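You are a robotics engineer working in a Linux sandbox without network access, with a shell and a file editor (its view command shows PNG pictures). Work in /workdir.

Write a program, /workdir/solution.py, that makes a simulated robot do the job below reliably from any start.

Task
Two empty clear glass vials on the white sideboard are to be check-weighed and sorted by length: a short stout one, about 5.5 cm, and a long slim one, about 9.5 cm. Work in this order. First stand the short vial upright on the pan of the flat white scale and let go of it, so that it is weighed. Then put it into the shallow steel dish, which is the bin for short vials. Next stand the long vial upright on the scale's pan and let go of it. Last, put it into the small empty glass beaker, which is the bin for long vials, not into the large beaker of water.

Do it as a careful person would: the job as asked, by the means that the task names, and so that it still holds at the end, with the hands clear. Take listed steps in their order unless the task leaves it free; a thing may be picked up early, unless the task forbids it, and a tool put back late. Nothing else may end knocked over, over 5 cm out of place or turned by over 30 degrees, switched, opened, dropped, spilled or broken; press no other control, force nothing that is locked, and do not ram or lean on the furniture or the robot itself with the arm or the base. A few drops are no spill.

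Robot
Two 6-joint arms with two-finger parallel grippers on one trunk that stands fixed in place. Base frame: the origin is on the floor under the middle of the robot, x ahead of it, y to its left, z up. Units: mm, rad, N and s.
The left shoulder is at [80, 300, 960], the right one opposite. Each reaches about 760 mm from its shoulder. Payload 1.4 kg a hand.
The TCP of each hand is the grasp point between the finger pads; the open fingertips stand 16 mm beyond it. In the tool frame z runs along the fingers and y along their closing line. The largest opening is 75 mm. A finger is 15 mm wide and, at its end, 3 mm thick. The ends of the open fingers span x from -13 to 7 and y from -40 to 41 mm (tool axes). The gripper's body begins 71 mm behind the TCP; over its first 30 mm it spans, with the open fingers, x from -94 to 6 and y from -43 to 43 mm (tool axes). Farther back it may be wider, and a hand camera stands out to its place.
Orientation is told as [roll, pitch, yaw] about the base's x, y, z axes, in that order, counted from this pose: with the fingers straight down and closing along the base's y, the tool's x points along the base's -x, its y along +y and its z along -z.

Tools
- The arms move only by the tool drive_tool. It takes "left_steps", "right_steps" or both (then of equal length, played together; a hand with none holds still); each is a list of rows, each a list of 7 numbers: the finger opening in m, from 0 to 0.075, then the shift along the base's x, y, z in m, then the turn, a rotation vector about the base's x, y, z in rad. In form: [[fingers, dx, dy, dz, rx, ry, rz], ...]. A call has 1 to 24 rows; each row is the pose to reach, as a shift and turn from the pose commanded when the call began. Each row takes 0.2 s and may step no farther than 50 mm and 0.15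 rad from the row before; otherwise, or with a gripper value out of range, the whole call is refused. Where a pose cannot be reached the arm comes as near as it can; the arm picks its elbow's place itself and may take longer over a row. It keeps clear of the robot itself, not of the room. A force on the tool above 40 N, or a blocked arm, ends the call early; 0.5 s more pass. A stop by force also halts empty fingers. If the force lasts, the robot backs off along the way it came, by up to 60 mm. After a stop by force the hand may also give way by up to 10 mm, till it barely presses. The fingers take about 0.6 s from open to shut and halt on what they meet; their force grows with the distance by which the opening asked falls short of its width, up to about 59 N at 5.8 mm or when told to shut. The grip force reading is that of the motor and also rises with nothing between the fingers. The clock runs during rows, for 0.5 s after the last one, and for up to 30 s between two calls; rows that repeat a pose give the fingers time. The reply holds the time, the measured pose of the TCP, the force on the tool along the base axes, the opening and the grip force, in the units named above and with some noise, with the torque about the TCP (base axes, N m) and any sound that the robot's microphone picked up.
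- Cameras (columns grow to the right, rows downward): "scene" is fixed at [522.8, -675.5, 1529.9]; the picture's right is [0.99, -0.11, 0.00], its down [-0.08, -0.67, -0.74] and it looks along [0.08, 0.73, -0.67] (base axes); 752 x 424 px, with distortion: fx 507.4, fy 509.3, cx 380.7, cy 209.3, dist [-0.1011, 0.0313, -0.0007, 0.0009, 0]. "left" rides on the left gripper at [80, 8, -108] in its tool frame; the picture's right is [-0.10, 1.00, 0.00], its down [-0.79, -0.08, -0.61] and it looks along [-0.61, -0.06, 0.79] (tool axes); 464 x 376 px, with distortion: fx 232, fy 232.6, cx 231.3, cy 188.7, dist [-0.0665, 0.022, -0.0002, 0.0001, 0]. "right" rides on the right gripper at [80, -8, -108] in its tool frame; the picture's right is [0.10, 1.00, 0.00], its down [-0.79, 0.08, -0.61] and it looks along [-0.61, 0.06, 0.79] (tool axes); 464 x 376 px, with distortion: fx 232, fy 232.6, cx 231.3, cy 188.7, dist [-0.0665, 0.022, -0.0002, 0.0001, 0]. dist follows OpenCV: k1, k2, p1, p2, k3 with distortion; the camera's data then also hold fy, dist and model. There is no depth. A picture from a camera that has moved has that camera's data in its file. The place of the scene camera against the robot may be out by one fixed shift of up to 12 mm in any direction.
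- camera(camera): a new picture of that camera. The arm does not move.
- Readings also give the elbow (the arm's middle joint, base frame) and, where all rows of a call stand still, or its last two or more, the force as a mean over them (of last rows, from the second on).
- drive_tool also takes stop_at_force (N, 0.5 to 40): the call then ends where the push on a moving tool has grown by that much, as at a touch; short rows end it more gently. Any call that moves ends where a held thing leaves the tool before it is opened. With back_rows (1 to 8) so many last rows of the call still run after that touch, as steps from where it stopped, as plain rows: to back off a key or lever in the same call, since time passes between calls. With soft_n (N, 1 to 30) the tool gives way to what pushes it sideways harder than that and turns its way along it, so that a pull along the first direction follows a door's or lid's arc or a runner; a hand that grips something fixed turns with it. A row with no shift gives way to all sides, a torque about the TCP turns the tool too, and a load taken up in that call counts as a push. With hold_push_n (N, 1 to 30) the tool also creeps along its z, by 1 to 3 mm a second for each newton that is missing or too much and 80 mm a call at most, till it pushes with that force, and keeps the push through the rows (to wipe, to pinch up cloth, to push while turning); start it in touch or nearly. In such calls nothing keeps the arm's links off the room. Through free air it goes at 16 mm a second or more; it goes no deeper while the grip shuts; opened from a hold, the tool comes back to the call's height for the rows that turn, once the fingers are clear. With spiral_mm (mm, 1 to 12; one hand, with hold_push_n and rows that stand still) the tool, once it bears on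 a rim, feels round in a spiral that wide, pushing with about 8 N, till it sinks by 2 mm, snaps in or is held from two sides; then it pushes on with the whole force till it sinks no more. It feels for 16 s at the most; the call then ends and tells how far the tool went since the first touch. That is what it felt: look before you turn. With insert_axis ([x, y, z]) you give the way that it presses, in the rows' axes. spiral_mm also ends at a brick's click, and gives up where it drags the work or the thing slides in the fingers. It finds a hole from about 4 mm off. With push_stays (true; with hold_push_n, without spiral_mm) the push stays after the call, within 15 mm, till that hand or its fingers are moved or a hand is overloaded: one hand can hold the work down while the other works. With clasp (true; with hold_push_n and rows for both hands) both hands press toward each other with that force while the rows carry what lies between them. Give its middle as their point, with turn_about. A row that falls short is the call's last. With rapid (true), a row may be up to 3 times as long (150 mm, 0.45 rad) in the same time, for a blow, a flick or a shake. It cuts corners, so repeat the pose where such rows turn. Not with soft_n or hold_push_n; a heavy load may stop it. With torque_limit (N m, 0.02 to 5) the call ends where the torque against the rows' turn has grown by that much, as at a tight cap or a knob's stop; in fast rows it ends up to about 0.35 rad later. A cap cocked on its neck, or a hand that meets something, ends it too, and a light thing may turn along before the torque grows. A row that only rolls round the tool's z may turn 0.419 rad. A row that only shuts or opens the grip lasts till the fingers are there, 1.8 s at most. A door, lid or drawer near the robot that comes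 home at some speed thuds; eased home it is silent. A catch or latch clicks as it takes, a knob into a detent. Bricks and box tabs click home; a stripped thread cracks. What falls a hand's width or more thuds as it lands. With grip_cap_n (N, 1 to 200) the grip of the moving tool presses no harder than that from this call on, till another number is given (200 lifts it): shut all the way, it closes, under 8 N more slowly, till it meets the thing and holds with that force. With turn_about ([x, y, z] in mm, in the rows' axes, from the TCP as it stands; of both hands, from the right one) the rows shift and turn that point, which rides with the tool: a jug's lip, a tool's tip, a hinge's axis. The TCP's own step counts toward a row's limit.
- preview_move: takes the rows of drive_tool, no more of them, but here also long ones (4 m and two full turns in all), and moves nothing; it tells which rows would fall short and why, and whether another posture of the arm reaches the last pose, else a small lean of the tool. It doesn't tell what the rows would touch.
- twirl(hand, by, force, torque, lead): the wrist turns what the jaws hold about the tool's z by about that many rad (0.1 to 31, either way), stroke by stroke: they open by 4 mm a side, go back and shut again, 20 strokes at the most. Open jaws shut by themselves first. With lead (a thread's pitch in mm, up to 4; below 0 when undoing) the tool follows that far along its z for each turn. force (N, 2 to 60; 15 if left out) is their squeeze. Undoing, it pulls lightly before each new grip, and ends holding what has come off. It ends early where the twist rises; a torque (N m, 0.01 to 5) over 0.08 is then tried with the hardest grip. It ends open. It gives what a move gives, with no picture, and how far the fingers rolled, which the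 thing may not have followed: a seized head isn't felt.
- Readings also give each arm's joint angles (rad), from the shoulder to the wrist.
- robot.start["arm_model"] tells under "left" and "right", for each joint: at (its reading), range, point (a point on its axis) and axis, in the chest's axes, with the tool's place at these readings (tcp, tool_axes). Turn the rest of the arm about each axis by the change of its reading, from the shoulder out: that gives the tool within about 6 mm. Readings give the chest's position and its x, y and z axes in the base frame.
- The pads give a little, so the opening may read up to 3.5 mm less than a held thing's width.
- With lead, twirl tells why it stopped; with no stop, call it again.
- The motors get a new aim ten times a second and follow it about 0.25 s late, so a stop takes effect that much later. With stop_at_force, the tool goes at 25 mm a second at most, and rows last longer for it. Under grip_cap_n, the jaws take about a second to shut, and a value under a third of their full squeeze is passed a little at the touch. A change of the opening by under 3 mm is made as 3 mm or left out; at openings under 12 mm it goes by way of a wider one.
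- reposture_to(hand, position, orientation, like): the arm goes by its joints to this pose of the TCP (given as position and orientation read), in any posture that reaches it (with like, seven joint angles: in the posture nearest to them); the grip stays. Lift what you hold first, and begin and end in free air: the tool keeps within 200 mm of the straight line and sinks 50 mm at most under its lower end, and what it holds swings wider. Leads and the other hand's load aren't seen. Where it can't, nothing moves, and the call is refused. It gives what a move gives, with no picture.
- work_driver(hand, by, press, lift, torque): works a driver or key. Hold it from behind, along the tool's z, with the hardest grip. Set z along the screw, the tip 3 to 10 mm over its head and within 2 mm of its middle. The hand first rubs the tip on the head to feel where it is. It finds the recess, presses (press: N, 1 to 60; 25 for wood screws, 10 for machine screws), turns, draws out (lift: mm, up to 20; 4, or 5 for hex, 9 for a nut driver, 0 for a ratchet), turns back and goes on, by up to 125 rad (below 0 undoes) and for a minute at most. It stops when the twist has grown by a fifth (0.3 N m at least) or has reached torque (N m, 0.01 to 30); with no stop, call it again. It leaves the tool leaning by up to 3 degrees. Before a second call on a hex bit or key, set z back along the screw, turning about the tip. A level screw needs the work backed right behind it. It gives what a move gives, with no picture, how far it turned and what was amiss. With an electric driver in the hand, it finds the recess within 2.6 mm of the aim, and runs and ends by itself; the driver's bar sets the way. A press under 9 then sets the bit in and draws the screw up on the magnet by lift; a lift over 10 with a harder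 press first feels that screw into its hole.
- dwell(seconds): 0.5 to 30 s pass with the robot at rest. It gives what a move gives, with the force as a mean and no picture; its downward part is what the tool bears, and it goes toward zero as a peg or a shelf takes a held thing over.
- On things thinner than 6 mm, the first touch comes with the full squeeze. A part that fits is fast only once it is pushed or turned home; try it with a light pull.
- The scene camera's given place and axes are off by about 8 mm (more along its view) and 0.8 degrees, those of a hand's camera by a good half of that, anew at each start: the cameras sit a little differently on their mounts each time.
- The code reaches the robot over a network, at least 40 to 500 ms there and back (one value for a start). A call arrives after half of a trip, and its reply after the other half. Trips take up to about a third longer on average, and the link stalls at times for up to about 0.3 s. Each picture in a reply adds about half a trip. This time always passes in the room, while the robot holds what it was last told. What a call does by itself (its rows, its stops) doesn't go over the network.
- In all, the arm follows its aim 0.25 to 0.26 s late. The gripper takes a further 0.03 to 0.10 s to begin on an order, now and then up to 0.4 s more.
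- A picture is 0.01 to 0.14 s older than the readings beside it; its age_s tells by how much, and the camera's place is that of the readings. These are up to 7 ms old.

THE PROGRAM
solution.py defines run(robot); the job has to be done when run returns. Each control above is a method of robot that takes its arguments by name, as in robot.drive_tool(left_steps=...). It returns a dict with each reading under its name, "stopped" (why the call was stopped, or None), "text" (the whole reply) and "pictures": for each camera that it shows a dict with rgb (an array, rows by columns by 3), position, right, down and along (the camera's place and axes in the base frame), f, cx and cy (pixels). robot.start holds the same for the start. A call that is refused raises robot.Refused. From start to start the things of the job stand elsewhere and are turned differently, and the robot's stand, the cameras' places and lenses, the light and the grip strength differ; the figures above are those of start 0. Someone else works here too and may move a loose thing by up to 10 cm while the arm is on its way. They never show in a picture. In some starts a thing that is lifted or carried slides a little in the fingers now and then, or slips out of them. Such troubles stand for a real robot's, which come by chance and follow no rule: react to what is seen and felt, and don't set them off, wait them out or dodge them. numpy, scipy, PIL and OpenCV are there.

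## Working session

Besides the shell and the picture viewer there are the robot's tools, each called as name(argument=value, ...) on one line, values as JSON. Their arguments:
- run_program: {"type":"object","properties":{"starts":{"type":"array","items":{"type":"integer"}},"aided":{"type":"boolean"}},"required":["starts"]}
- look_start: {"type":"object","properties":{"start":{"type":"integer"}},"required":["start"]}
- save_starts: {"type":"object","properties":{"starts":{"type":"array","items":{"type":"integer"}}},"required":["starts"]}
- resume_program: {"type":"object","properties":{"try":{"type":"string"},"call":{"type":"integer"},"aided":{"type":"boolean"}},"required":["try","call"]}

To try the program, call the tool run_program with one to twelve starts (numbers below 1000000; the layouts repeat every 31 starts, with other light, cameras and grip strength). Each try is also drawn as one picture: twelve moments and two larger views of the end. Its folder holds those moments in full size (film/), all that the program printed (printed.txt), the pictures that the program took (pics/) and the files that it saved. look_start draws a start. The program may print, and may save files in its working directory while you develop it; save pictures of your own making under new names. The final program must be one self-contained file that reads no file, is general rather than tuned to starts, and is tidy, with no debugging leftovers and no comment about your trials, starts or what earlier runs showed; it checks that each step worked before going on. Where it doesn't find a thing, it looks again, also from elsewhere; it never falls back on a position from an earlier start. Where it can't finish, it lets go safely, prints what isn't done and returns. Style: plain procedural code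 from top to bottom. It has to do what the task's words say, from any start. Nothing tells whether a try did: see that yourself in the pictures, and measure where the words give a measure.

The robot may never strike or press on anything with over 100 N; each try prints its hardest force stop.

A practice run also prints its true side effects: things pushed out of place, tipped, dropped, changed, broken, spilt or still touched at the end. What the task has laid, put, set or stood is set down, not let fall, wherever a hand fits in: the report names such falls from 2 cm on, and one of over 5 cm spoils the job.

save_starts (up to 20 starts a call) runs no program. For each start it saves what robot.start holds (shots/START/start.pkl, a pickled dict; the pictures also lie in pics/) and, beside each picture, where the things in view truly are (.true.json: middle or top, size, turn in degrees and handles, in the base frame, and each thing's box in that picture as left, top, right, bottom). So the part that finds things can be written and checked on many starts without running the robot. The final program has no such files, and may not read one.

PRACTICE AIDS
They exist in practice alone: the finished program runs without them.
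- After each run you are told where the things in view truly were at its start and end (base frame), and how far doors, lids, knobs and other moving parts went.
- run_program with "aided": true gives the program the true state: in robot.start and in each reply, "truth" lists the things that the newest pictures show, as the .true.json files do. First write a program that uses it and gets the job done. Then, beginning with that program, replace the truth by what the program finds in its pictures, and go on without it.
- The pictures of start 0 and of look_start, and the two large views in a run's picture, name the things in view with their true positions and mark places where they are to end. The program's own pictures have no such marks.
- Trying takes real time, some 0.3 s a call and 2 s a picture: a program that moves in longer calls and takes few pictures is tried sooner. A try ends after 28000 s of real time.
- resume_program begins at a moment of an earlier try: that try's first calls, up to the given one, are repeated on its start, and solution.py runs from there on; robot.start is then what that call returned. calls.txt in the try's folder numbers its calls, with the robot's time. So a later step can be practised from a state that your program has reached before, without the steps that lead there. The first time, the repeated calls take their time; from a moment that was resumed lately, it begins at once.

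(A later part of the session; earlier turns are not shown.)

```bash
cd /workdir; ls -la . src dev runs; wc -l src/*.py dev/*.py
```

```text
.:
total 72
drwxr-xr-x  8 agent agent  4096 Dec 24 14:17 .
drwxr-xr-x 22 root  root   4096 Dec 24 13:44 ..
drwxr-xr-x  2 agent agent  4096 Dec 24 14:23 dev
drwxr-xr-x  2 agent agent  4096 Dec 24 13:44 pics
drwxr-xr-x 11 agent agent  4096 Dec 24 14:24 runs
drwxr-xr-x 42 agent agent  4096 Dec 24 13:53 shots
-rw-r--r--  1 agent agent 36106 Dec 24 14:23 solution.py
drwxr-xr-x  2 agent agent  4096 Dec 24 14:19 src
drwxr-xr-x  3 agent agent  4096 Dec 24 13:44 start0

dev:
total 60
drwxr-xr-x 2 agent agent 4096 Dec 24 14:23 .
drwxr-xr-x 8 agent agent 4096 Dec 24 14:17 ..
-rw-r--r-- 1 agent agent 6233 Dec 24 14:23 aid.py
-rw-r--r-- 1 agent agent 2634 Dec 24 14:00 base.py
-rw-r--r-- 1 agent agent  328 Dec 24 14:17 build.py
-rw-r--r-- 1 agent agent  667 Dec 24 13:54 crops.py
-rw-r--r-- 1 agent agent 3522 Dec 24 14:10 gt.py
-rw-r--r-- 1 agent agent 2910 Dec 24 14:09 lm.py
-rw-r--r-- 1 agent agent  404 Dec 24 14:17 load.py
-rw-r--r-- 1 agent agent  854 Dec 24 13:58 mont.py
-rw-r--r-- 1 agent agent  463 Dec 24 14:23 notes.py
-rw-r--r-- 1 agent agent 1105 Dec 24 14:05 ortho.py
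-rw-r--r-- 1 agent agent 1283 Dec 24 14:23 rec.py
-rw-r--r-- 1 agent agent 2000 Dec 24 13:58 truecam.py

runs:
total 44
drwxr-xr-x 11 agent agent 4096 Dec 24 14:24 .
drwxr-xr-x  8 agent agent 4096 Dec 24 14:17 ..
drwxr-xr-x  4 agent agent 4096 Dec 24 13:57 003_start1
drwxr-xr-x  4 agent agent 4096 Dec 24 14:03 004_start1
drwxr-xr-x  4 agent agent 4096 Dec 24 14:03 004_start2
drwxr-xr-x  4 agent agent 4096 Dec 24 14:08 005_start2
drwxr-xr-x  4 agent agent 4096 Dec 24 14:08 005_start3
drwxr-xr-x  4 agent agent 4096 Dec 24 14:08 005_start5
drwxr-xr-x  4 agent agent 4096 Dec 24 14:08 005_start6
drwxr-xr-x  4 agent agent 4096 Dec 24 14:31 006_start0
drwxr-xr-x  4 agent agent 4096 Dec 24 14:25 006_start6

src:
total 44
drwxr-xr-x 2 agent agent  4096 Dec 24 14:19 .
drwxr-xr-x 8 agent agent  4096 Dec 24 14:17 ..
-rw-r--r-- 1 agent agent  1971 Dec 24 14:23 00_head.py
-rw-r--r-- 1 agent agent  6140 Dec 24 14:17 10_arm.py
-rw-r--r-- 1 agent agent  8912 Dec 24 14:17 20_cam.py
-rw-r--r-- 1 agent agent 11557 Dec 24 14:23 40_plan.py
   52 src/00_head.py
  137 src/10_arm.py
  167 src/20_cam.py
  227 src/40_plan.py
  100 dev/aid.py
   43 dev/base.py
    6 dev/build.py
   12 dev/crops.py
   47 dev/gt.py
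   48 dev/lm.py
    7 dev/load.py
   14 dev/mont.py
    7 dev/notes.py
   21 dev/ortho.py
   26 dev/rec.py
   38 dev/truecam.py
  952 total
```

```bash
cd /workdir; cat src/00_head.py src/10_arm.py
```

```text
"""Check-weigh two glass vials and sort them by length.

The hand cameras survey the sideboard, which also calibrates each hand.  Every vial is then taken
from the side, stood on the scale, let go, taken again and set into its bin.  Lengths are in mm and
angles in rad; places are in the base frame unless a comment says otherwise.
"""
from types import SimpleNamespace

import cv2
import numpy as np
from scipy import ndimage
from scipy.optimize import least_squares
from scipy.spatial.transform import Rotation

DEG = np.pi / 180
UP = np.array([0.0, 0.0, 1.0])
HANDS = ("left", "right")
OTHER = {"left": "right", "right": "left"}
SIDE = {"left": 1, "right": -1}

# The furniture and the things on it.
TABLE_Z, TABLE_DEPTH = 800.0, 420.0
PAN_Z, PAN_AHEAD = 818.0, 18.0
DISH_FLOOR_Z, DISH_RIM_Z = 804.0, 822.0
BEAKER_FLOOR_Z, BEAKER_RIM_Z, BEAKER_RADIUS = 806.0, 872.0, 25.5
VIALS = {
    "short vial": SimpleNamespace(width=21.0, shoulder=44.0, length=55.0, grips=(30.0, 35.0, 39.0)),
    "long vial": SimpleNamespace(width=18.0, shoulder=85.0, length=94.0, grips=(62.0, 72.0)),
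}
# Upright prisms that the hands keep clear of: half length, half width, rounding, top.
SHAPES = {
    "scale": (92, 67, 18, PAN_Z + 2),
    "dish": (70, 50, 0, DISH_RIM_Z),
    "beaker": (0, 0, 30, BEAKER_RIM_Z),
    "bottle": (0, 0, 31, 927),
    "cleaner": (66, 90, 12, 925),
    "short vial": (0, 0, 15, TABLE_Z + 55),
    "long vial": (0, 0, 13, TABLE_Z + 94),
}

# The arm.
SHOULDER_Z, UPPER_ARM, FOREARM, ELBOW_BEND, WRIST_LINK = 960.0, 264.0, 252.2, 0.2402, 73.9
WRIST_IN_TOOL = np.array([-43.5, 0.0, -166.5])
JOINT_LOW = np.array([-2.5, -1.53, 0.03, -1.53, -1.53, -2.05])
JOINT_HIGH = np.array([2.5, 2.05, 3.05, 1.53, 1.53, 2.05])
FRICTION_LAG = np.array([0.15, 0.6, 0.45, 0.35, 0.3, 0.3]) * DEG
FINGERS_DOWN = np.diag([-1.0, 1.0, -1.0])
CAMERA_LEVEL = 52.4 * DEG  # the pitch at which a hand camera looks level
WIDE_OPEN = 75.0
GRIP_FORCE = 25
STAND_OFF = 55.0
IMPOSSIBLE = 100.0
# ---------------------------------------------------------------- kinematics and motion

def heading(angle):
    """Level unit vector(s) at an angle from the base's x."""
    return np.stack([np.cos(angle), np.sin(angle), np.zeros(np.shape(angle))], -1)


def spin(rotvec):
    return Rotation.from_rotvec(rotvec).as_matrix()


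def turn_between(start, end):
    return Rotation.from_matrix(end @ start.T).as_rotvec()


def tool_axes(pitch, yaw):
    """Axes of a tool that points along yaw, raised by pitch from straight down, closing level."""
    pitch, yaw = np.broadcast_arrays(pitch, yaw)
    sin, cos, ahead = np.sin(pitch)[..., None], np.cos(pitch)[..., None], heading(yaw)
    return np.stack([-cos * ahead - sin * UP, heading(yaw + np.pi / 2), sin * ahead - cos * UP], -1)


def arm_foot(hand):
    return np.array([60.0, 300.0 * SIDE[hand], 0.0])


def bearing(origin, point):
    offset = np.asarray(point)[..., :2] - origin[:2]
    return np.arctan2(offset[..., 1], offset[..., 0])


def joint_angles(hand, position, axes):
    """Joint angles for tool pose(s), and the reach that is left there (below 0: out of reach)."""
    wrist = position + axes @ WRIST_IN_TOOL - arm_foot(hand)
    swing = np.arctan2(wrist[..., 1], wrist[..., 0])
    along, across = (np.einsum("...i,...ij->...j", heading(a), axes) for a in (swing, swing + np.pi / 2))
    slope = np.arctan2(along[..., 2], axes[..., 2, 2]) % (2 * np.pi)
    out = np.hypot(wrist[..., 0], wrist[..., 1]) - 20 - WRIST_LINK * np.sin(slope)
    rise = wrist[..., 2] - SHOULDER_Z - WRIST_LINK * np.cos(slope)
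    span = np.hypot(out, rise)
    bend = np.arccos(np.clip((span ** 2 - UPPER_ARM ** 2 - FOREARM ** 2) / (2 * UPPER_ARM * FOREARM), -1, 1))
    shoulder = np.arctan2(out, rise) - np.arctan2(FOREARM * np.sin(bend), UPPER_ARM + FOREARM * np.cos(bend))
    elbow = bend + ELBOW_BEND
    joints = np.stack([swing, shoulder, elbow, slope - shoulder - elbow,
                       np.arcsin(across[..., 2]), np.arctan2(across[..., 0], across[..., 1])], -1)
    to_stops = np.minimum(joints - JOINT_LOW, JOINT_HIGH - joints).min(-1)
    return joints, np.minimum(UPPER_ARM + FOREARM - span, 200 * to_stops)


def tool_pose(hand, joints):
    swing, shoulder, elbow, wrist, sideways, roll = joints
    slopes = np.array([shoulder, shoulder + elbow - ELBOW_BEND, shoulder + elbow + wrist])
    links = np.array([UPPER_ARM, FOREARM, WRIST_LINK])
    centre = (arm_foot(hand) + (20 + links @ np.sin(slopes)) * heading(swing)
              + (SHOULDER_Z + links @ np.cos(slopes)) * UP)
    axes = tool_axes(np.pi - slopes[2], swing) @ spin([-sideways, 0, 0]) @ spin([0, 0, roll])
    return centre - axes @ WRIST_IN_TOOL, axes


def read_pose(job, hand):
    """The tool's pose as the motors tell it."""
    axes = Rotation.from_euler("xyz", job.reading[hand + "_orientation"]).as_matrix() @ FINGERS_DOWN
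    return np.array(job.reading[hand + "_position"], float), axes


def true_pose(job, hand):
    """The tool's pose with the hand's calibration applied."""
    position, axes = read_pose(job, hand)
    return position + job.arms[hand].shift, axes @ spin(job.arms[hand].twist)


def as_read(arm, position, axes):
    return position - arm.shift, axes @ spin(arm.twist).T


def between(poses, step):
    """The poses along straight lines through the given ones, at most a step apart."""
    positions, turned = [], []
    for (start, start_axes), (end, end_axes) in zip(poses, poses[1:]):
        turn = turn_between(start_axes, end_axes)
        count = int(max(np.linalg.norm(end - start) / step, np.linalg.norm(turn) / min(0.1, step / 200))) + 1
        for share in np.arange(1, count + 1) / count:
            positions.append(start + share * (end - start))
            turned.append(spin(share * turn) @ start_axes)
    return np.array(positions), np.array(turned)


def play(job, hand, aims, **options):
    """Send poses to the arm as rows.  Tells whether all of them were played."""
    arm = job.arms[hand]
    for first in range(0, len(aims), 24):
        batch = aims[first:first + 24]
        rows = [[arm.opening / 1000, *((position - arm.aim[0]) / 1000).tolist(),
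                 *turn_between(arm.aim[1], axes).tolist()] for position, axes in batch]
        job.reading = job.robot.drive_tool(**{hand + "_steps": rows}, **options)
        arm.aim = batch[-1]
        if job.reading["stopped"] or "out of reach" in job.reading["text"]:
            arm.aim = read_pose(job, hand)
            return False
    return True


def move(job, hand, poses, step=30.0):
    """Take the tool through true poses, leading each joint by what its friction holds it back."""
    arm = job.arms[hand]
    now = read_pose(job, hand)
    joints = joint_angles(hand, *now)[0]
    extra = joint_angles(hand, *arm.aim)[0] - joints - FRICTION_LAG * arm.way
    aims, last = [], arm.aim
    for pose in zip(*between([now] + [as_read(arm, *pose) for pose in poses], step)):
        wanted = joint_angles(hand, *pose)[0]
        arm.way = np.clip(arm.way + (wanted - joints) / (0.3 * DEG), -1, 1)
        extra = extra * np.exp(-np.linalg.norm(wanted - joints) / (12 * DEG))
        joints = wanted
        aim = tool_pose(hand, joints + FRICTION_LAG * arm.way + extra)
        if np.linalg.norm(aim[0] - last[0]) > 48 or np.linalg.norm(turn_between(last[1], aim[1])) > 0.14:
            aims += zip(*between([last, aim], 30))
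        else:
            aims.append(aim)
        last = aim
    return play(job, hand, aims + [last])


def settle(job, hand, pose, tolerance=2.0):
    """Nudge the tool onto a pose that it is already near.  Gives the distance that remains."""
    for _ in range(4):
        if np.linalg.norm(true_pose(job, hand)[0] - pose[0]) < tolerance:
            break
        move(job, hand, [pose])
    return np.linalg.norm(true_pose(job, hand)[0] - pose[0])


def set_fingers(job, hand, opening, rows=2, **options):
    """Change the opening with the arm at rest.  Gives the width that the fingers reach."""
    job.arms[hand].opening = float(opening)
    play(job, hand, [job.arms[hand].aim] * rows, **options)
    return job.reading[hand + "_grip_width"]
```

```bash
cd /workdir; cat src/20_cam.py
```

```text
# ---------------------------------------------------------------- pictures

def blur(image, sigma):
    return cv2.GaussianBlur(image, (0, 0), sigma)


def make_view(job, hand, picture):
    """A hand camera's picture as maps that depend little on the light, with the pose it was taken in."""
    logs = np.log(blur(picture["rgb"].astype(np.float32), 0.6) + 8)
    light = logs.mean(2)
    dark = light < np.percentile(light, 65) - 0.62
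    _, parts = cv2.connectedComponents(cv2.morphologyEx(dark.astype(np.uint8), cv2.MORPH_OPEN, np.ones((3, 3))))
    own = np.unique(parts[-25:, 190:275])
    gripper = cv2.morphologyEx(np.isin(parts, own[own > 0]).astype(np.uint8), cv2.MORPH_CLOSE, np.ones((5, 5)))
    left, _, right = np.linalg.svd(np.array([picture["right"], picture["down"], picture["along"]], float).T)
    position, axes = read_pose(job, hand)
    view = SimpleNamespace(
        hand=hand, picture=picture, light=light, gripper=gripper,
        free=1 - cv2.dilate(gripper, np.ones((5, 5))).astype(np.float32),
        red=logs[..., 0] - logs[..., 2], green=logs[..., 1] - (logs[..., 0] + logs[..., 2]) / 2,
        tool_position=position, tool_axes=axes,
        lens_position=(np.array(picture["position"]) - position) @ axes, lens_axes=axes.T @ left @ right)
    return placed(view, job.arms[hand].twist, job.arms[hand].shift, job.arms[hand].mount)


def look(job, hand):
    return make_view(job, hand, job.robot.camera(camera=hand)["pictures"][hand])


def placed(view, twist, shift, mount):
    """The view with its camera where it truly is, given the errors of the hand and of the camera's mount."""
    axes = view.tool_axes @ spin(twist)
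    eye = view.tool_position + shift + axes @ (view.lens_position + mount)
    return SimpleNamespace(**{**vars(view), "eye": eye, "axes": axes @ view.lens_axes})


def to_pixels(view, rays):
    """Pixels of directions in the camera's axes; far outside the picture for what it cannot see."""
    picture = view.picture
    depth = np.maximum(rays[..., 2], 1e-3)
    x, y = np.clip(rays[..., 0] / depth, -2, 2), np.clip(rays[..., 1] / depth, -2, 2)
    square = np.minimum(x * x + y * y, 2)
    bend = 1 + square * (picture["dist"][0] + square * picture["dist"][1])
    return np.stack([picture["f"] * bend * x + picture["cx"], picture["fy"] * bend * y + picture["cy"]], -1)


def project(view, points):
    return to_pixels(view, (points - view.eye) @ view.axes)


def to_rays(view, pixels):
    """Directions in the camera's axes of pixels."""
    picture = view.picture
    matrix = np.array([[picture["f"], 0, picture["cx"]], [0, picture["fy"], picture["cy"]], [0, 0, 1]])
    flat = cv2.undistortPoints(np.array(pixels, float).reshape(-1, 1, 2), matrix, np.array(picture["dist"], float))
    return np.c_[flat[:, 0], np.ones(len(flat))]


def sample(image, pixels):
    """An image's values at pixels of any array shape; zero outside of it."""
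    flat = np.asarray(pixels, np.float32).reshape(-1, 2)
    padded = np.resize(flat, (len(flat) // 1000 + 1, 1000, 2))
    return cv2.remap(image, padded, None, cv2.INTER_LINEAR).ravel()[:len(flat)].reshape(pixels.shape[:-1])


def grid(*ranges):
    """All combinations of the ranges' values, one in each row."""
    return np.stack(np.meshgrid(*ranges, indexing="ij"), -1).reshape(-1, len(ranges)).astype(float)


def spread(half, step):
    count = int(round(half / step))
    return step * np.arange(-count, count + 1)


def find_edges(view, points, outward, tangents, channels, reach):
    """Seek steps up along 'outward' near model points: their pixels, normals and which ones were found."""
    pixels = project(view, points)
    along = project(view, points + tangents) - pixels
    normals = np.c_[-along[:, 1], along[:, 0]] / np.maximum(np.linalg.norm(along, axis=1), 1e-9)[:, None]
    normals *= np.sign(((project(view, points + outward) - pixels) * normals).sum(1))[:, None]
    offsets = spread(reach + 1, 0.25)
    probes = pixels[:, None] + normals[:, None] * offsets[:, None]
    values = np.where(channels[:, None], -3 * sample(view.red, probes), sample(view.light, probes))
    steps = (values[:, 8:] - values[:, :-8]) * (1 - 0.4 * (offsets[4:-4] / reach) ** 2)
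    found = (sample(view.free, probes).min(1) > 0.99) & (steps.max(1) > 0.05)
    return pixels + normals * offsets[4:-4][steps.argmax(1), None], normals, found


# ---------------------------------------------------------------- calibration

def calibrate_mount(views):
    """How far the camera sits from its nominal place on the hand, from the tips of the wide open fingers."""
    light = np.max([view.light - np.percentile(view.light, 65) for view in views], 0)
    dark = cv2.morphologyEx((light < -0.55).astype(np.uint8), cv2.MORPH_OPEN, np.ones((2, 2)))
    _, parts = cv2.connectedComponents(dark)
    gripper = parts == np.bincount(parts[dark > 0]).argmax()
    view, tips = views[-1], []
    nominal = np.array([[5.5, -39, 13.5], [5.5, 39, 13.5]])
    for column, row in to_pixels(view, (nominal - view.lens_position) @ view.lens_axes).astype(int):
        rows, columns = np.nonzero(gripper[row - 24:row + 30, column - 30:column + 30])
        if not len(rows) or rows.min() == 0:
            return None
        tips.append([column - 30 + columns[rows <= rows.min() + 4].mean(), row - 24 + rows.min()])
    fit = least_squares(
        lambda mount: (to_pixels(view, (nominal - view.lens_position - mount) @ view.lens_axes) - tips).ravel(),
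        np.zeros(3))
    return fit.x if abs(fit.fun).max() < 2.5 else None


def rough_twist(views, mount):
    """A hand's error of orientation and the x of the sideboard's front, from the top's two long edges."""
    twists = grid(*[spread(9 * DEG, 1.2 * DEG)] * 3)
    fronts = np.arange(400.0, 620.0, 7.0)
    score = np.zeros((len(twists), len(fronts))) - 0.004 * ((twists / (6 * DEG)) ** 2).sum(1)[:, None]
    for view in views:
        axes = view.tool_axes @ spin(twists)
        eyes = view.tool_position + axes @ (view.lens_position + mount)
        for image, depth, limit in ((3 * view.red, 0, 0.12), (view.light, TABLE_DEPTH, 0.2)):
            fall = np.clip(-7 * np.gradient(blur(image, 2.5), axis=0), -limit, limit) * (blur(view.free, 3) > 0.97)
            points = grid(fronts + depth, view.eye[1] + spread(400, 32), [TABLE_Z])
            rays = np.float32(points - eyes[:, None]) @ np.float32(axes @ view.lens_axes)
            score += sample(fall, to_pixels(view, rays)).reshape(len(twists), len(fronts), -1).mean(2)
    best_twist, best_front = np.unravel_index(score.argmax(), score.shape)
    return twists[best_twist], fronts[best_front]


def landmark_edges(front, scale):
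    """Points on the top's long edges and round the scale's display and button, for find_edges."""
    turn = np.arange(12) * np.pi / 6
    long, short = np.linspace(-26, 26, 8), np.linspace(-8, 8, 4)
    marks = np.vstack([grid([-97, -73], long, [0.3]), grid(short - 85, [-30, 30], [0.3]),
                       [-86, -55, 1.7] + 9.7 * heading(turn)])
    outward = heading(np.r_[[np.pi] * 8, [0] * 8, [-np.pi / 2, np.pi / 2] * 4, turn] + scale[2])
    edges = grid([front, front + TABLE_DEPTH], spread(480, 16), [TABLE_Z])
    at_front = edges[:, 0] == front
    points = np.vstack([edges, [scale[0], scale[1], PAN_Z] + marks @ spin(scale[2] * UP).T])
    outward = np.vstack([heading(np.where(at_front, 0, np.pi)), outward])
    return points, outward, np.cross(UP, outward), np.r_[at_front, np.zeros(len(marks), bool)]


def refine_calibration(job, views, front, scale):
    """Fit both hands' errors, the sideboard's front and the scale's place to the edges in all views."""
    def placed_by(values, view):
        errors = values[4:].reshape(2, 6)[HANDS.index(view.hand)]
        return placed(view, errors[:3] * DEG, errors[3:], job.arms[view.hand].mount)

    def model(values):
        return landmark_edges(values[0], values[1:4] * [1, 1, DEG])

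    def misfit(values):
        points = model(values)[0]
        gaps = [((project(placed_by(values, view), points) - pixels) * normals).sum(1)[found]
                for view, (pixels, normals, found) in zip(views, edges)]
        gaps = np.concatenate(gaps) / softness
        return np.r_[0.5 * softness * np.sign(gaps) * np.sqrt(np.log1p(gaps ** 2)),
                     values[4:] / np.tile([5, 5, 5, 4, 4, 4], 2)]

    values = np.r_[front, scale[:2], scale[2] / DEG,
                   np.concatenate([np.r_[job.arms[hand].twist / DEG, job.arms[hand].shift] for hand in HANDS])]
    for reach in (7, 5, 3, 3):
        softness = reach / 2.5
        edges = [find_edges(placed_by(values, view), *model(values), reach) for view in views]
        values = least_squares(misfit, values, max_nfev=15).x
    for hand, errors in zip(HANDS, values[4:].reshape(2, 6)):
        job.arms[hand].twist, job.arms[hand].shift = errors[:3] * DEG, errors[3:].copy()
    return values[0], values[1:4] * [1, 1, DEG]
```

```bash
cd /workdir; cat src/40_plan.py
```

```text
# ---------------------------------------------------------------- planning

def prisms(job, skip=()):
    """What stands in the room, in rows of x, y, yaw, half length, half width, rounding, top, hollow."""
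    rows = [[job.front + TABLE_DEPTH / 2, 0, 0, TABLE_DEPTH / 2, 2000, 0, TABLE_Z, 0],
            [job.front + TABLE_DEPTH + 505, 0, 0, 500, 2000, 0, 3000, 0]]
    for name, place in job.things.items():
        if name not in skip:
            *outline, top = SHAPES[name.rstrip(" 0123456789")]
            rows.append([*place, *outline, top + job.floors.get(name, TABLE_Z) - TABLE_Z, name == "dish"])
    return np.array(rows, float)


def outline_gap(points, prism):
    """Level distance from points to a prism's outline, below 0 inside."""
    x, y, yaw, half_length, half_width, rounding = prism[:6]
    dx, dy = points[..., 0] - x, points[..., 1] - y
    along = abs(dx * np.cos(yaw) + dy * np.sin(yaw)) - half_length
    across = abs(dy * np.cos(yaw) - dx * np.sin(yaw)) - half_width
    return (np.hypot(np.maximum(along, 0), np.maximum(across, 0))
            + np.minimum(np.maximum(along, across), 0) - rounding)


def clearance(positions, axes, spheres, room):
    """The least distance from spheres that ride on the tool to the room, for each pose."""
    points = np.float32(positions[..., None, :] + spheres[..., :3] @ np.swapaxes(axes, -1, -2))
    least = np.inf
    for prism in np.float32(room):
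        level, above = outline_gap(points, prism), points[..., 2] - prism[6]
        if prism[7]:
            level = abs(level + 1.5) - 1.5
        gap = np.hypot(np.maximum(level, 0), np.maximum(above, 0)) + np.minimum(np.maximum(level, above), 0)
        least = np.minimum(least, (gap - spheres[..., 3]).min(-1))
    return least


def hand_spheres(hand, opening):
    """The fingers, the gripper's body and the camera as spheres (x, y, z, radius) in the tool's axes."""
    finger = np.array([[0, 2, 9, 7], [-5, 4, -12, 12], [-10, 6, -35, 17], [-15, 8, -58, 21]]) + [0, opening / 2, 0, 0]
    body = [[-20, -20, -88, 28], [-20, 20, -88, 28], [-43, 0, -130, 36], [-43, 0, -175, 44]]
    camera = [[88, 8 * SIDE[hand], -118, 18], [55, 6 * SIDE[hand], -120, 10], [20, 3 * SIDE[hand], -120, 12]]
    return np.vstack([finger, finger * [1, -1, 1, 1], body, camera])


def upright_in_tool(pitch):
    return np.stack([-np.sin(pitch), np.zeros(np.shape(pitch)), -np.cos(pitch)], -1)


def vial_spheres(held):
    heights = np.linspace(8, VIALS[held.name].length - 8, 5)
    return np.c_[held.foot + heights[:, None] * upright_in_tool(held.pitch), np.full(5, 14.0)]


def strain(gap, reach):
    """A cost that grows as a pose runs short of room or of reach; over IMPOSSIBLE where it has none."""
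    return ((np.maximum(20 - gap, 0) / 5) ** 2 + (np.maximum(22 - reach, 0) / 8) ** 2
            + IMPOSSIBLE * (np.maximum(3 - gap, 0) + np.maximum(2 - reach, 0)))


def other_hand(job, hand):
    """A prism round the other hand."""
    position, axes = true_pose(job, OTHER[hand])
    yaw = np.arctan2(axes[1, 1], axes[0, 1]) - np.pi / 2
    return [*(position - 130 * heading(yaw))[:2], yaw, 100, 0, 55, position[2] + 250, 0]


def pose_strain(job, hand, positions, axes, opening, skip=()):
    gap = clearance(positions, axes, hand_spheres(hand, opening), prisms(job, skip))
    return strain(gap, joint_angles(hand, *as_read(job.arms[hand], positions, axes))[1])


def pulled_in(job, hand, position, axes, margin=10):
    """The pose, drawn toward the shoulder until it is well in reach."""
    inward = -heading(bearing(arm_foot(hand), position))
    for _ in range(40):
        if joint_angles(hand, *as_read(job.arms[hand], position, axes))[1] > margin:
            break
        position = position + 4 * inward
    return position, axes


def travel(job, hand, goal, held=None, step=30.0):
    """Go to a pose by the lowest way that leaves room, then tell whether the tool got there."""
    start, skip = true_pose(job, hand), [held.name] if held else []
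    spheres = hand_spheres(hand, job.arms[hand].opening)
    if held:
        spheres = np.vstack([spheres, vial_spheres(held)])
    room = np.vstack([prisms(job, skip), other_hand(job, hand)])
    lowest, routes = min(start[0][2], goal[0][2]), []
    for level in np.arange(lowest, max(lowest + 1, 1080), 20):
        for back in (0, 40):
            vias = [pulled_in(job, hand, np.r_[position[:2], max(level, position[2])]
                              - back * heading(bearing(arm_foot(hand), position)), axes)
                    for position, axes in (start, goal)]
            routes.append([via for via, end in zip(vias, (start, goal))
                           if np.linalg.norm(via[0] - end[0]) > 8] + [goal])

    def cost(route):
        positions, axes = between([start] + route, 10)
        reach = joint_angles(hand, *as_read(job.arms[hand], positions, axes))[1]
        gap = clearance(positions, axes, spheres, room)
        return (np.maximum(24 - gap, 0) ** 2 / 20 + 20 * np.maximum(3 - reach, 0) + 1).sum()

    for _ in range(2):
        if move(job, hand, min(routes, key=cost), step):
            break
        start = true_pose(job, hand)
    return np.linalg.norm(true_pose(job, hand)[0] - goal[0]) < 20


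def viewpoint(job, hand, point, yaw, distance, slope, aside=0.0, held=None):
    """A free pose, near the wished one, whose camera looks down on a point from below the fingertips."""
    options = grid(distance + np.arange(0, 141, 20), slope + spread(12 * DEG, 4 * DEG),
                   yaw + spread(40 * DEG, 8 * DEG), np.array([17, 22, 27]) * DEG)
    far, down, facing, below = options.T
    axes = tool_axes(CAMERA_LEVEL - down + below, facing + aside)
    eyes = point + far[:, None] * (np.sin(down)[:, None] * UP - np.cos(down)[:, None] * heading(facing))
    positions = eyes - axes @ [80, 8 * SIDE[hand], -108]
    spheres = hand_spheres(hand, job.arms[hand].opening)
    if held:
        spheres = np.vstack([spheres, vial_spheres(held)])
    room = np.vstack([prisms(job, [held.name] if held else []), other_hand(job, hand)])
    cost = strain(clearance(positions, axes, spheres, room) - 10,
                  joint_angles(hand, *as_read(job.arms[hand], positions, axes))[1])
    cost += (((options - [distance, slope, yaw, 22 * DEG]) / [50, 8 * DEG, 15 * DEG, 6 * DEG]) ** 2).sum(1)
    return positions[cost.argmin()], axes[cost.argmin()]


def raised_pose(hand, inward, radius=370.0, height=1090.0):
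    """A pose high up in front of the shoulder, swung toward the other arm by an angle."""
    yaw = -SIDE[hand] * inward
    return arm_foot(hand) + radius * heading(yaw) + height * UP, tool_axes(23 * DEG, yaw)


def stances(job, hand, target, name):
    """Ways to stand a hand by a vial's foot, in rows of x, y, z, lean, yaw, opening and cost."""
    leans, drops = [0], [0]
    x, y, yaw = job.things["scale" if target == "pan" else target]
    if target == "pan":
        offsets = grid(spread(36, 18), spread(40, 20), [0])
        centre, slack = np.array([x, y, PAN_Z]) + PAN_AHEAD * heading(yaw), 22
    elif target == "dish":
        offsets, leans = grid(spread(36, 18), spread(16, 16), [0]), [0, -5, -10]
        centre, slack = np.array([x, y, DISH_FLOOR_Z]), 18
    elif target == "beaker":
        offsets, leans, drops = np.zeros((1, 3)), [0, 4, 8, 12, 16], [0, 3, 7, 11]
        centre, slack = np.array([x, y, BEAKER_FLOOR_Z]), 1
    else:
        offsets, centre, slack = np.zeros((1, 3)), np.array([x, y, job.floors[name]]), 1
    rows = []
    openings = [34] if target == "beaker" else [52, WIDE_OPEN]
    for spot, lean, drop, veer, opening in grid(range(len(offsets)), leans, drops, spread(40, 10), openings):
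        offset = offsets[int(spot)]
        foot = centre + offset[0] * heading(yaw) + offset[1] * heading(yaw + np.pi / 2) + drop * UP
        facing = bearing(arm_foot(hand), foot) + veer * DEG
        if target == "beaker":
            foot = foot + (30 - drop / 2) * np.tan(lean * DEG) * heading(facing)
        cost = (offset @ offset / slack ** 2 + (lean / 5) ** 2 + (drop / 4) ** 2 + (veer / 25) ** 2
                + (opening < WIDE_OPEN) * (1 if target == name else -0.5))
        rows.append([*foot, lean * DEG, facing, opening, cost])
    return np.array(rows)


def stance_pose(stance, pitch, foot_in_tool):
    axes = tool_axes(pitch + stance[..., 3], stance[..., 4])
    return stance[..., :3] - (axes @ foot_in_tool[..., None])[..., 0], axes


def way_up(stance):
    """The direction of a vial's axis in a stance."""
    return np.cos(stance[..., 3:4]) * UP - np.sin(stance[..., 3:4]) * heading(stance[..., 4])


def way_back(stance):
    """From a vial to where the open hand stands clear of it and sees it between the fingers."""
    return -STAND_OFF * heading(stance[..., 4]) + 20 * UP


def stance_costs(job, hand, target, name, pitches, feet_in_tool):
    """The stances at a target, and what each costs for each of the ways to hold the vial."""
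    table = stances(job, hand, target, name)
    rise = BEAKER_RIM_Z + 8 - table[:, 2:3] if target == "beaker" else np.full((len(table), 1), 24.0)
    costs = np.zeros((len(table), len(pitches)))
    for opening in np.unique(table[:, 5]):
        rows = table[:, 5] == opening
        stance = table[rows, None]
        position, axes = stance_pose(stance, pitches, feet_in_tool)
        shifts = (0, way_back(stance) / 2, way_back(stance), rise[rows, None] * way_up(stance))
        skip = [name, "beaker"] if target == "beaker" else [name]
        costs[rows] = stance[..., 6] + np.max(
            [pose_strain(job, hand, position + shift, axes, opening, skip) for shift in shifts], 0)
        if target == "beaker":
            costs[rows] += IMPOSSIBLE * np.maximum(BEAKER_RIM_Z + 7 - position[..., 2], 0)
    return table, costs


def plan_transfer(job, name, target, hands=HANDS, spot_costs=None):
    """The hand, stance, pitch and grip height that best suit both taking a vial and its target."""
    grips = VIALS[name].grips
    pitches, heights = grid(np.arange(38, 71, 4) * DEG, grips).T
    feet = -heights[:, None] * upright_in_tool(pitches)
    liking = ((pitches / DEG - 44) / 14) ** 2 + (heights - grips[0]) / 4
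    plans = []
    for hand in hands:
        table, taking = stance_costs(job, hand, name, name, pitches, feet)
        onward, setting = stance_costs(job, hand, target, name, pitches, feet)
        if spot_costs:
            setting = setting + spot_costs(onward)[:, None]
        total = taking.min(0) + setting.min(0) + liking
        best = total.argmin()
        plans.append(SimpleNamespace(cost=total[best], hand=hand, stance=table[taking[:, best].argmin()],
                                     pitch=pitches[best], foot=feet[best]))
    return min(plans, key=lambda plan: plan.cost)


def onward_costs(job, name, bin_name):
    """A function that tells, for stances on the pan, how hard it is to take the vial from there to its bin."""
    pitches, heights = grid(np.arange(38, 71, 4) * DEG, VIALS[name].grips).T
    feet = -heights[:, None] * upright_in_tool(pitches)
    costs = {}
    for hand in HANDS:
        table, taking = stance_costs(job, hand, "pan", name, pitches, feet)
        total = (taking + stance_costs(job, hand, bin_name, name, pitches, feet)[1].min(0)).min(1)
        for stance, cost in zip(table, total):
            costs[tuple(stance[:2])] = min(cost, costs.get(tuple(stance[:2]), np.inf))
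    spots, values = np.array(list(costs)), np.array(list(costs.values()))
    return lambda table: values[np.linalg.norm(table[:, None, :2] - spots, axis=2).argmin(1)]
```

```bash
cd /workdir; cat dev/aid.py dev/rec.py dev/build.py dev/notes.py dev/load.py dev/mont.py
```

```text
NAMES={'short vial':'short glass vial','long vial':'slim glass vial','dish':'steel dish','beaker':'small beaker','scale':'kitchen scale'}
def tr(job,n):
    for t in job.robot.truth:
        if t['name']==NAMES[n]: job.seen[n]=t
    return job.seen[n]
def sync(job,skip=()):
    moved=0
    for n in NAMES:
        if n in skip: continue
        t=tr(job,n); new=np.r_[t['centre'][:2],(t['yaw']+(90 if n=='scale' else 0))*DEG]
        if n in job.things and np.hypot(*(new-job.things[n])[:2])>8: note(job,'MOVED',n,job.things[n][:2],new[:2]); moved=1
        job.things[n]=new
    return moved
def rel(job,hand,n,tag):
    t=tr(job,n); p,R=true_pose(job,hand)
    note(job,tag,n,'foot',t['foot_top_z'][0],'tilt',t['tilt'],'yaw',t['yaw'],'in tool',(np.array(t['centre'])-p)@R,'w',job.reading[hand+'_grip_width'])
    return t
def park(job,hand):
    goal=raised_pose(hand,-10*DEG,340,1020)
    if np.linalg.norm(true_pose(job,hand)[0]-goal[0])>25: travel(job,hand,goal,step=40)
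def lower(job,hand,pose,name):
    move(job,hand,[(pose[0]+7*UP,pose[1])],12); settle(job,hand,(pose[0]+7*UP,pose[1]),2.5)
    stalls=0; zs=[]
    for _ in range(10):
        z=true_pose(job,hand)[0][2]
        move(job,hand,[(np.r_[pose[0][:2],z-3.5],pose[1])])
        z2=true_pose(job,hand)[0][2]; zs.append((round(float(z2-pose[0][2]),1),tr(job,name)['foot_top_z'][0]))
        stalls=stalls+1 if z-z2<1.2 else 0
        if stalls>=(2 if z2<pose[0][2]+2 else 3): break
    note(job,'lower',zs)
def transfer(job,name,target,bin_name):
    vial=VIALS[name]
    for attempt in range(4):
        sync(job)
        if tr(job,name)['tilt']>20: return False
        sc=onward_costs(job,name,bin_name) if target=='pan' else None
        plan=plan_transfer(job,name,target,spot_costs=sc); hand=plan.hand; st=plan.stance
        park(job,OTHER[hand]); job.arms[hand].opening=st[5]
        travel(job,hand,viewpoint(job,hand,st[:3]+vial.length/2*UP,st[4],220,42*DEG)); look(job,hand)
        if sync(job): continue
        p,R=stance_pose(st,plan.pitch,plan.foot)
        travel(job,hand,(p+way_back(st),R)); look(job,hand)
        if sync(job): continue
        move(job,hand,[(p,R)],15); e=np.linalg.norm(true_pose(job,hand)[0]-p); note(job,'first err',e,'then',settle(job,hand,(p,R))); look(job,hand); rel(job,hand,name,'open')
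        w=set_fingers(job,hand,0,3,grip_cap_n=GRIP_FORCE); look(job,hand); t=rel(job,hand,name,'shut')
        held=SimpleNamespace(name=name,pitch=plan.pitch,foot=plan.foot)
        c0=(np.array(t['centre'])-true_pose(job,hand)[0])@true_pose(job,hand)[1]
        def update(tag):
            t=rel(job,hand,name,tag); c=(np.array(t['centre'])-true_pose(job,hand)[0])@true_pose(job,hand)[1]
            u=upright_in_tool(plan.pitch); held.foot=plan.foot+u*((c-c0)@u)
            return job.reading[hand+'_grip_width']>10 and np.linalg.norm(c-c0)<45
        move(job,hand,[(p+24*UP,R)],12); look(job,hand)
        if update('lifted'): break
        set_fingers(job,hand,st[5]); move(job,hand,[(p+way_back(st)+30*UP,R)]); look(job,hand)
    else: return False
    if target!='pan':
        pt=np.r_[job.things[target][:2],836 if target=='beaker' else 812]
        travel(job,hand,viewpoint(job,hand,pt,bearing(arm_foot(hand),pt),240,32*DEG,20*DEG*-SIDE[hand],held),held,20); look(job,hand)
        if not update('binlook'): return False
    for k in range(3):
        sync(job,[name])
        tab,c=stance_costs(job,hand,target,name,np.array([held.pitch]),held.foot[None]); st=tab[(c[:,0]+(sc(tab) if sc else 0)).argmin()]
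        p,R=stance_pose(st,held.pitch,held.foot); rise=BEAKER_RIM_Z+10-st[2] if target=='beaker' else 24
        travel(job,hand,(p+rise*way_up(st),R),held,20); settle(job,hand,(p+rise*way_up(st),R),3); look(job,hand)
        if not update('above'): return False
        if not sync(job,[name]): break
    if target!='dish':
        o=OTHER[hand]
        travel(job,o,viewpoint(job,o,st[:3]+50*UP,st[4]-SIDE[o]*75*DEG,240,18*DEG),step=40); look(job,o); update('observed')
    p,R=stance_pose(st,held.pitch,held.foot)
    if target=='beaker':
        move(job,hand,[(p+35*way_up(st),R)],10); look(job,hand); update('half')
        move(job,hand,[(p,R)],10); note(job,'err',settle(job,hand,(p,R)))
    else: lower(job,hand,(p,R),name)
    look(job,hand); update('down')
    set_fingers(job,hand,min(st[5],job.reading[hand+'_grip_width']+10)); rel(job,hand,name,'loose')
    set_fingers(job,hand,st[5],1)
    move(job,hand,[(p+way_back(st)+(15*UP if target=='beaker' else 0),R)],15); look(job,hand); t=rel(job,hand,name,'back')
    job.things[name]=np.r_[t['centre'][:2],0]; job.floors[name]=PAN_Z if target=='pan' else st[2]
    return True
def run(robot):
    job=SimpleNamespace(robot=robot,reading=robot.start,things={},floors={n:TABLE_Z for n in VIALS},seen={},arms={},front=470)
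    for h in HANDS: job.arms[h]=SimpleNamespace(twist=np.zeros(3),shift=np.zeros(3),mount=np.zeros(3),aim=read_pose(job,h),way=np.zeros(6),opening=WIDE_OPEN)
    first={h:make_view(job,h,robot.start['pictures'][h]) for h in HANDS}; views=[]; F=[]
    for h in HANDS: move(job,h,[(read_pose(job,h)[0]+[-20,0,70],tool_axes(0.1,0.)),raised_pose(h,4*DEG)],40)
    for h in HANDS:
        a=job.arms[h]; vs=[look(job,h)]; m=calibrate_mount([first[h]]+vs); a.mount=m if m is not None else np.zeros(3)
        a.opening=3.0; move(job,h,[raised_pose(h,30*DEG)],40); vs.append(look(job,h)); move(job,h,[raised_pose(h,-10*DEG,340,1020)],40)
        a.twist,f=rough_twist(vs,a.mount); F.append(f); views+=vs; note(job,'mount',m,'rough',a.twist/DEG,f)
    sync(job); s=job.things['scale']
    job.front,sc=refine_calibration(job,views,np.mean(F),s)
    note(job,'cal',job.front-s[0]+160,sc-s,*[x for h in HANDS for x in (job.arms[h].twist/DEG,job.arms[h].shift)])
    for h in HANDS: job.arms[h].shift-=[job.front-s[0]+160,(sc-s)[1],4]
    job.things.update({'bottle 0':s+[50,-320,0],'bottle 1':s+[50,-420,0],'cleaner':s+[20,470,0]})
    for name,b in (('short vial','dish'),('long vial','beaker')):
        for target in ('pan',b):
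            if not transfer(job,name,target,b): print('failed',name,target); break
    for h in HANDS: park(job,h)
    for h in HANDS:
        move(job,h,[raised_pose(h,20*DEG)],40); look(job,h); park(job,h)
import pickle as _pk, traceback as _tb
_run = run
class _Rec:
    def __init__(s, robot):
        s.r = robot; s.start = robot.start; s.Refused = robot.Refused; s.log = []; s.truth = robot.start.get('truth'); s.job = None
    def __getattr__(s, name):
        def call(**kw):
            import sys
            f = sys._getframe(1); st = []
            while f and f.f_code.co_name != 'run':
                if 'job' in f.f_locals: s.job = f.f_locals['job']
                st.append('%s:%d' % (f.f_code.co_name, f.f_lineno)); f = f.f_back
            out = getattr(s.r, name)(**kw)
            s.truth = out.get('truth', s.truth)
            j = s.job
            snap = _pk.loads(_pk.dumps({k: v for k, v in vars(j).items() if k in ('arms', 'things', 'floors', 'front')})) if j else None
            s.log.append(dict(name=name, kw=kw, out=dict(out), stack=st[::-1], job=snap))
            return out
        return call
def note(job, *a):
    job.robot.log.append(dict(name='note', text=' '.join(str(np.round(x, 1)) if isinstance(x, (np.ndarray, float)) else str(x) for x in a)))
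def run(robot):
    np.set_printoptions(suppress=True, linewidth=200)
    rec = _Rec(robot)
    try: _run(rec)
    finally: _pk.dump(dict(start=dict(robot.start), log=rec.log), open('log.pkl', 'wb'))
import sys,glob
mode=sys.argv[1] if len(sys.argv)>1 else ''
s='\n\n'.join(open(f).read() for f in sorted(glob.glob('/workdir/src/*.py')))
if mode=='aid': s+='\n\n'+open('/workdir/dev/aid.py').read()
if mode: s+='\n\n'+open('/workdir/dev/rec.py').read()
open('/workdir/solution.py','w').write(s); compile(s,'solution.py','exec')
import pickle,sys,re
for d in sys.argv[2:]:
    print('==',d)
    for e in pickle.load(open(d+'/log.pkl','rb'))['log']:
        if e['name']=='note':
            if re.search(sys.argv[1],e['text']): print(' ',e['text'])
        elif e['out'].get('stopped') or re.search('out of reach|sound|hear|thud',e['out']['text']): print('  !',e['stack'][-4:-1],e['out'].get('stopped'),[l[:150] for l in e['out']['text'].split('\n') if re.search('reach|sound|hear|thud',l)])
import glob,sys,pickle,json,time
sys.path.insert(0,'/workdir/dev')
for _f in sorted(glob.glob('/workdir/src/*.py')): exec(compile(open(_f).read(),_f,'exec'))
from mont import mont
np.set_printoptions(suppress=True,linewidth=200,precision=1)
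def blank_job():
    return SimpleNamespace(arms={h:SimpleNamespace(twist=np.zeros(3),shift=np.zeros(3),mount=np.zeros(3)) for h in HANDS},reading=None,things={})
import cv2,sys,numpy as np,glob,os
def mont(files,cols,scale=1,flip=True,out='/tmp/m.png'):
    ims=[]
    for f in files:
        i=cv2.imread(f) if isinstance(f,str) else f
        if flip and isinstance(f,str) and 'scene' not in f: i=i[::-1,::-1].copy()
        i=cv2.resize(i,None,fx=scale,fy=scale,interpolation=cv2.INTER_CUBIC if scale>1 else cv2.INTER_AREA)
        if isinstance(f,str): cv2.putText(i,os.path.basename(f)[:-4],(5,15),0,.5,(0,255,255),1)
        ims.append(i)
    H=max(i.shape[0] for i in ims);W=max(i.shape[1] for i in ims)
    ims=[np.pad(i,((0,H-i.shape[0]),(0,W-i.shape[1]),(0,0))) for i in ims]
    while len(ims)%cols: ims.append(np.zeros_like(ims[0]))
    cv2.imwrite(out,np.vstack([np.hstack(ims[k:k+cols]) for k in range(0,len(ims),cols)]))
if __name__=='__main__': mont(sys.argv[3:],int(sys.argv[1]),float(sys.argv[2]))
```

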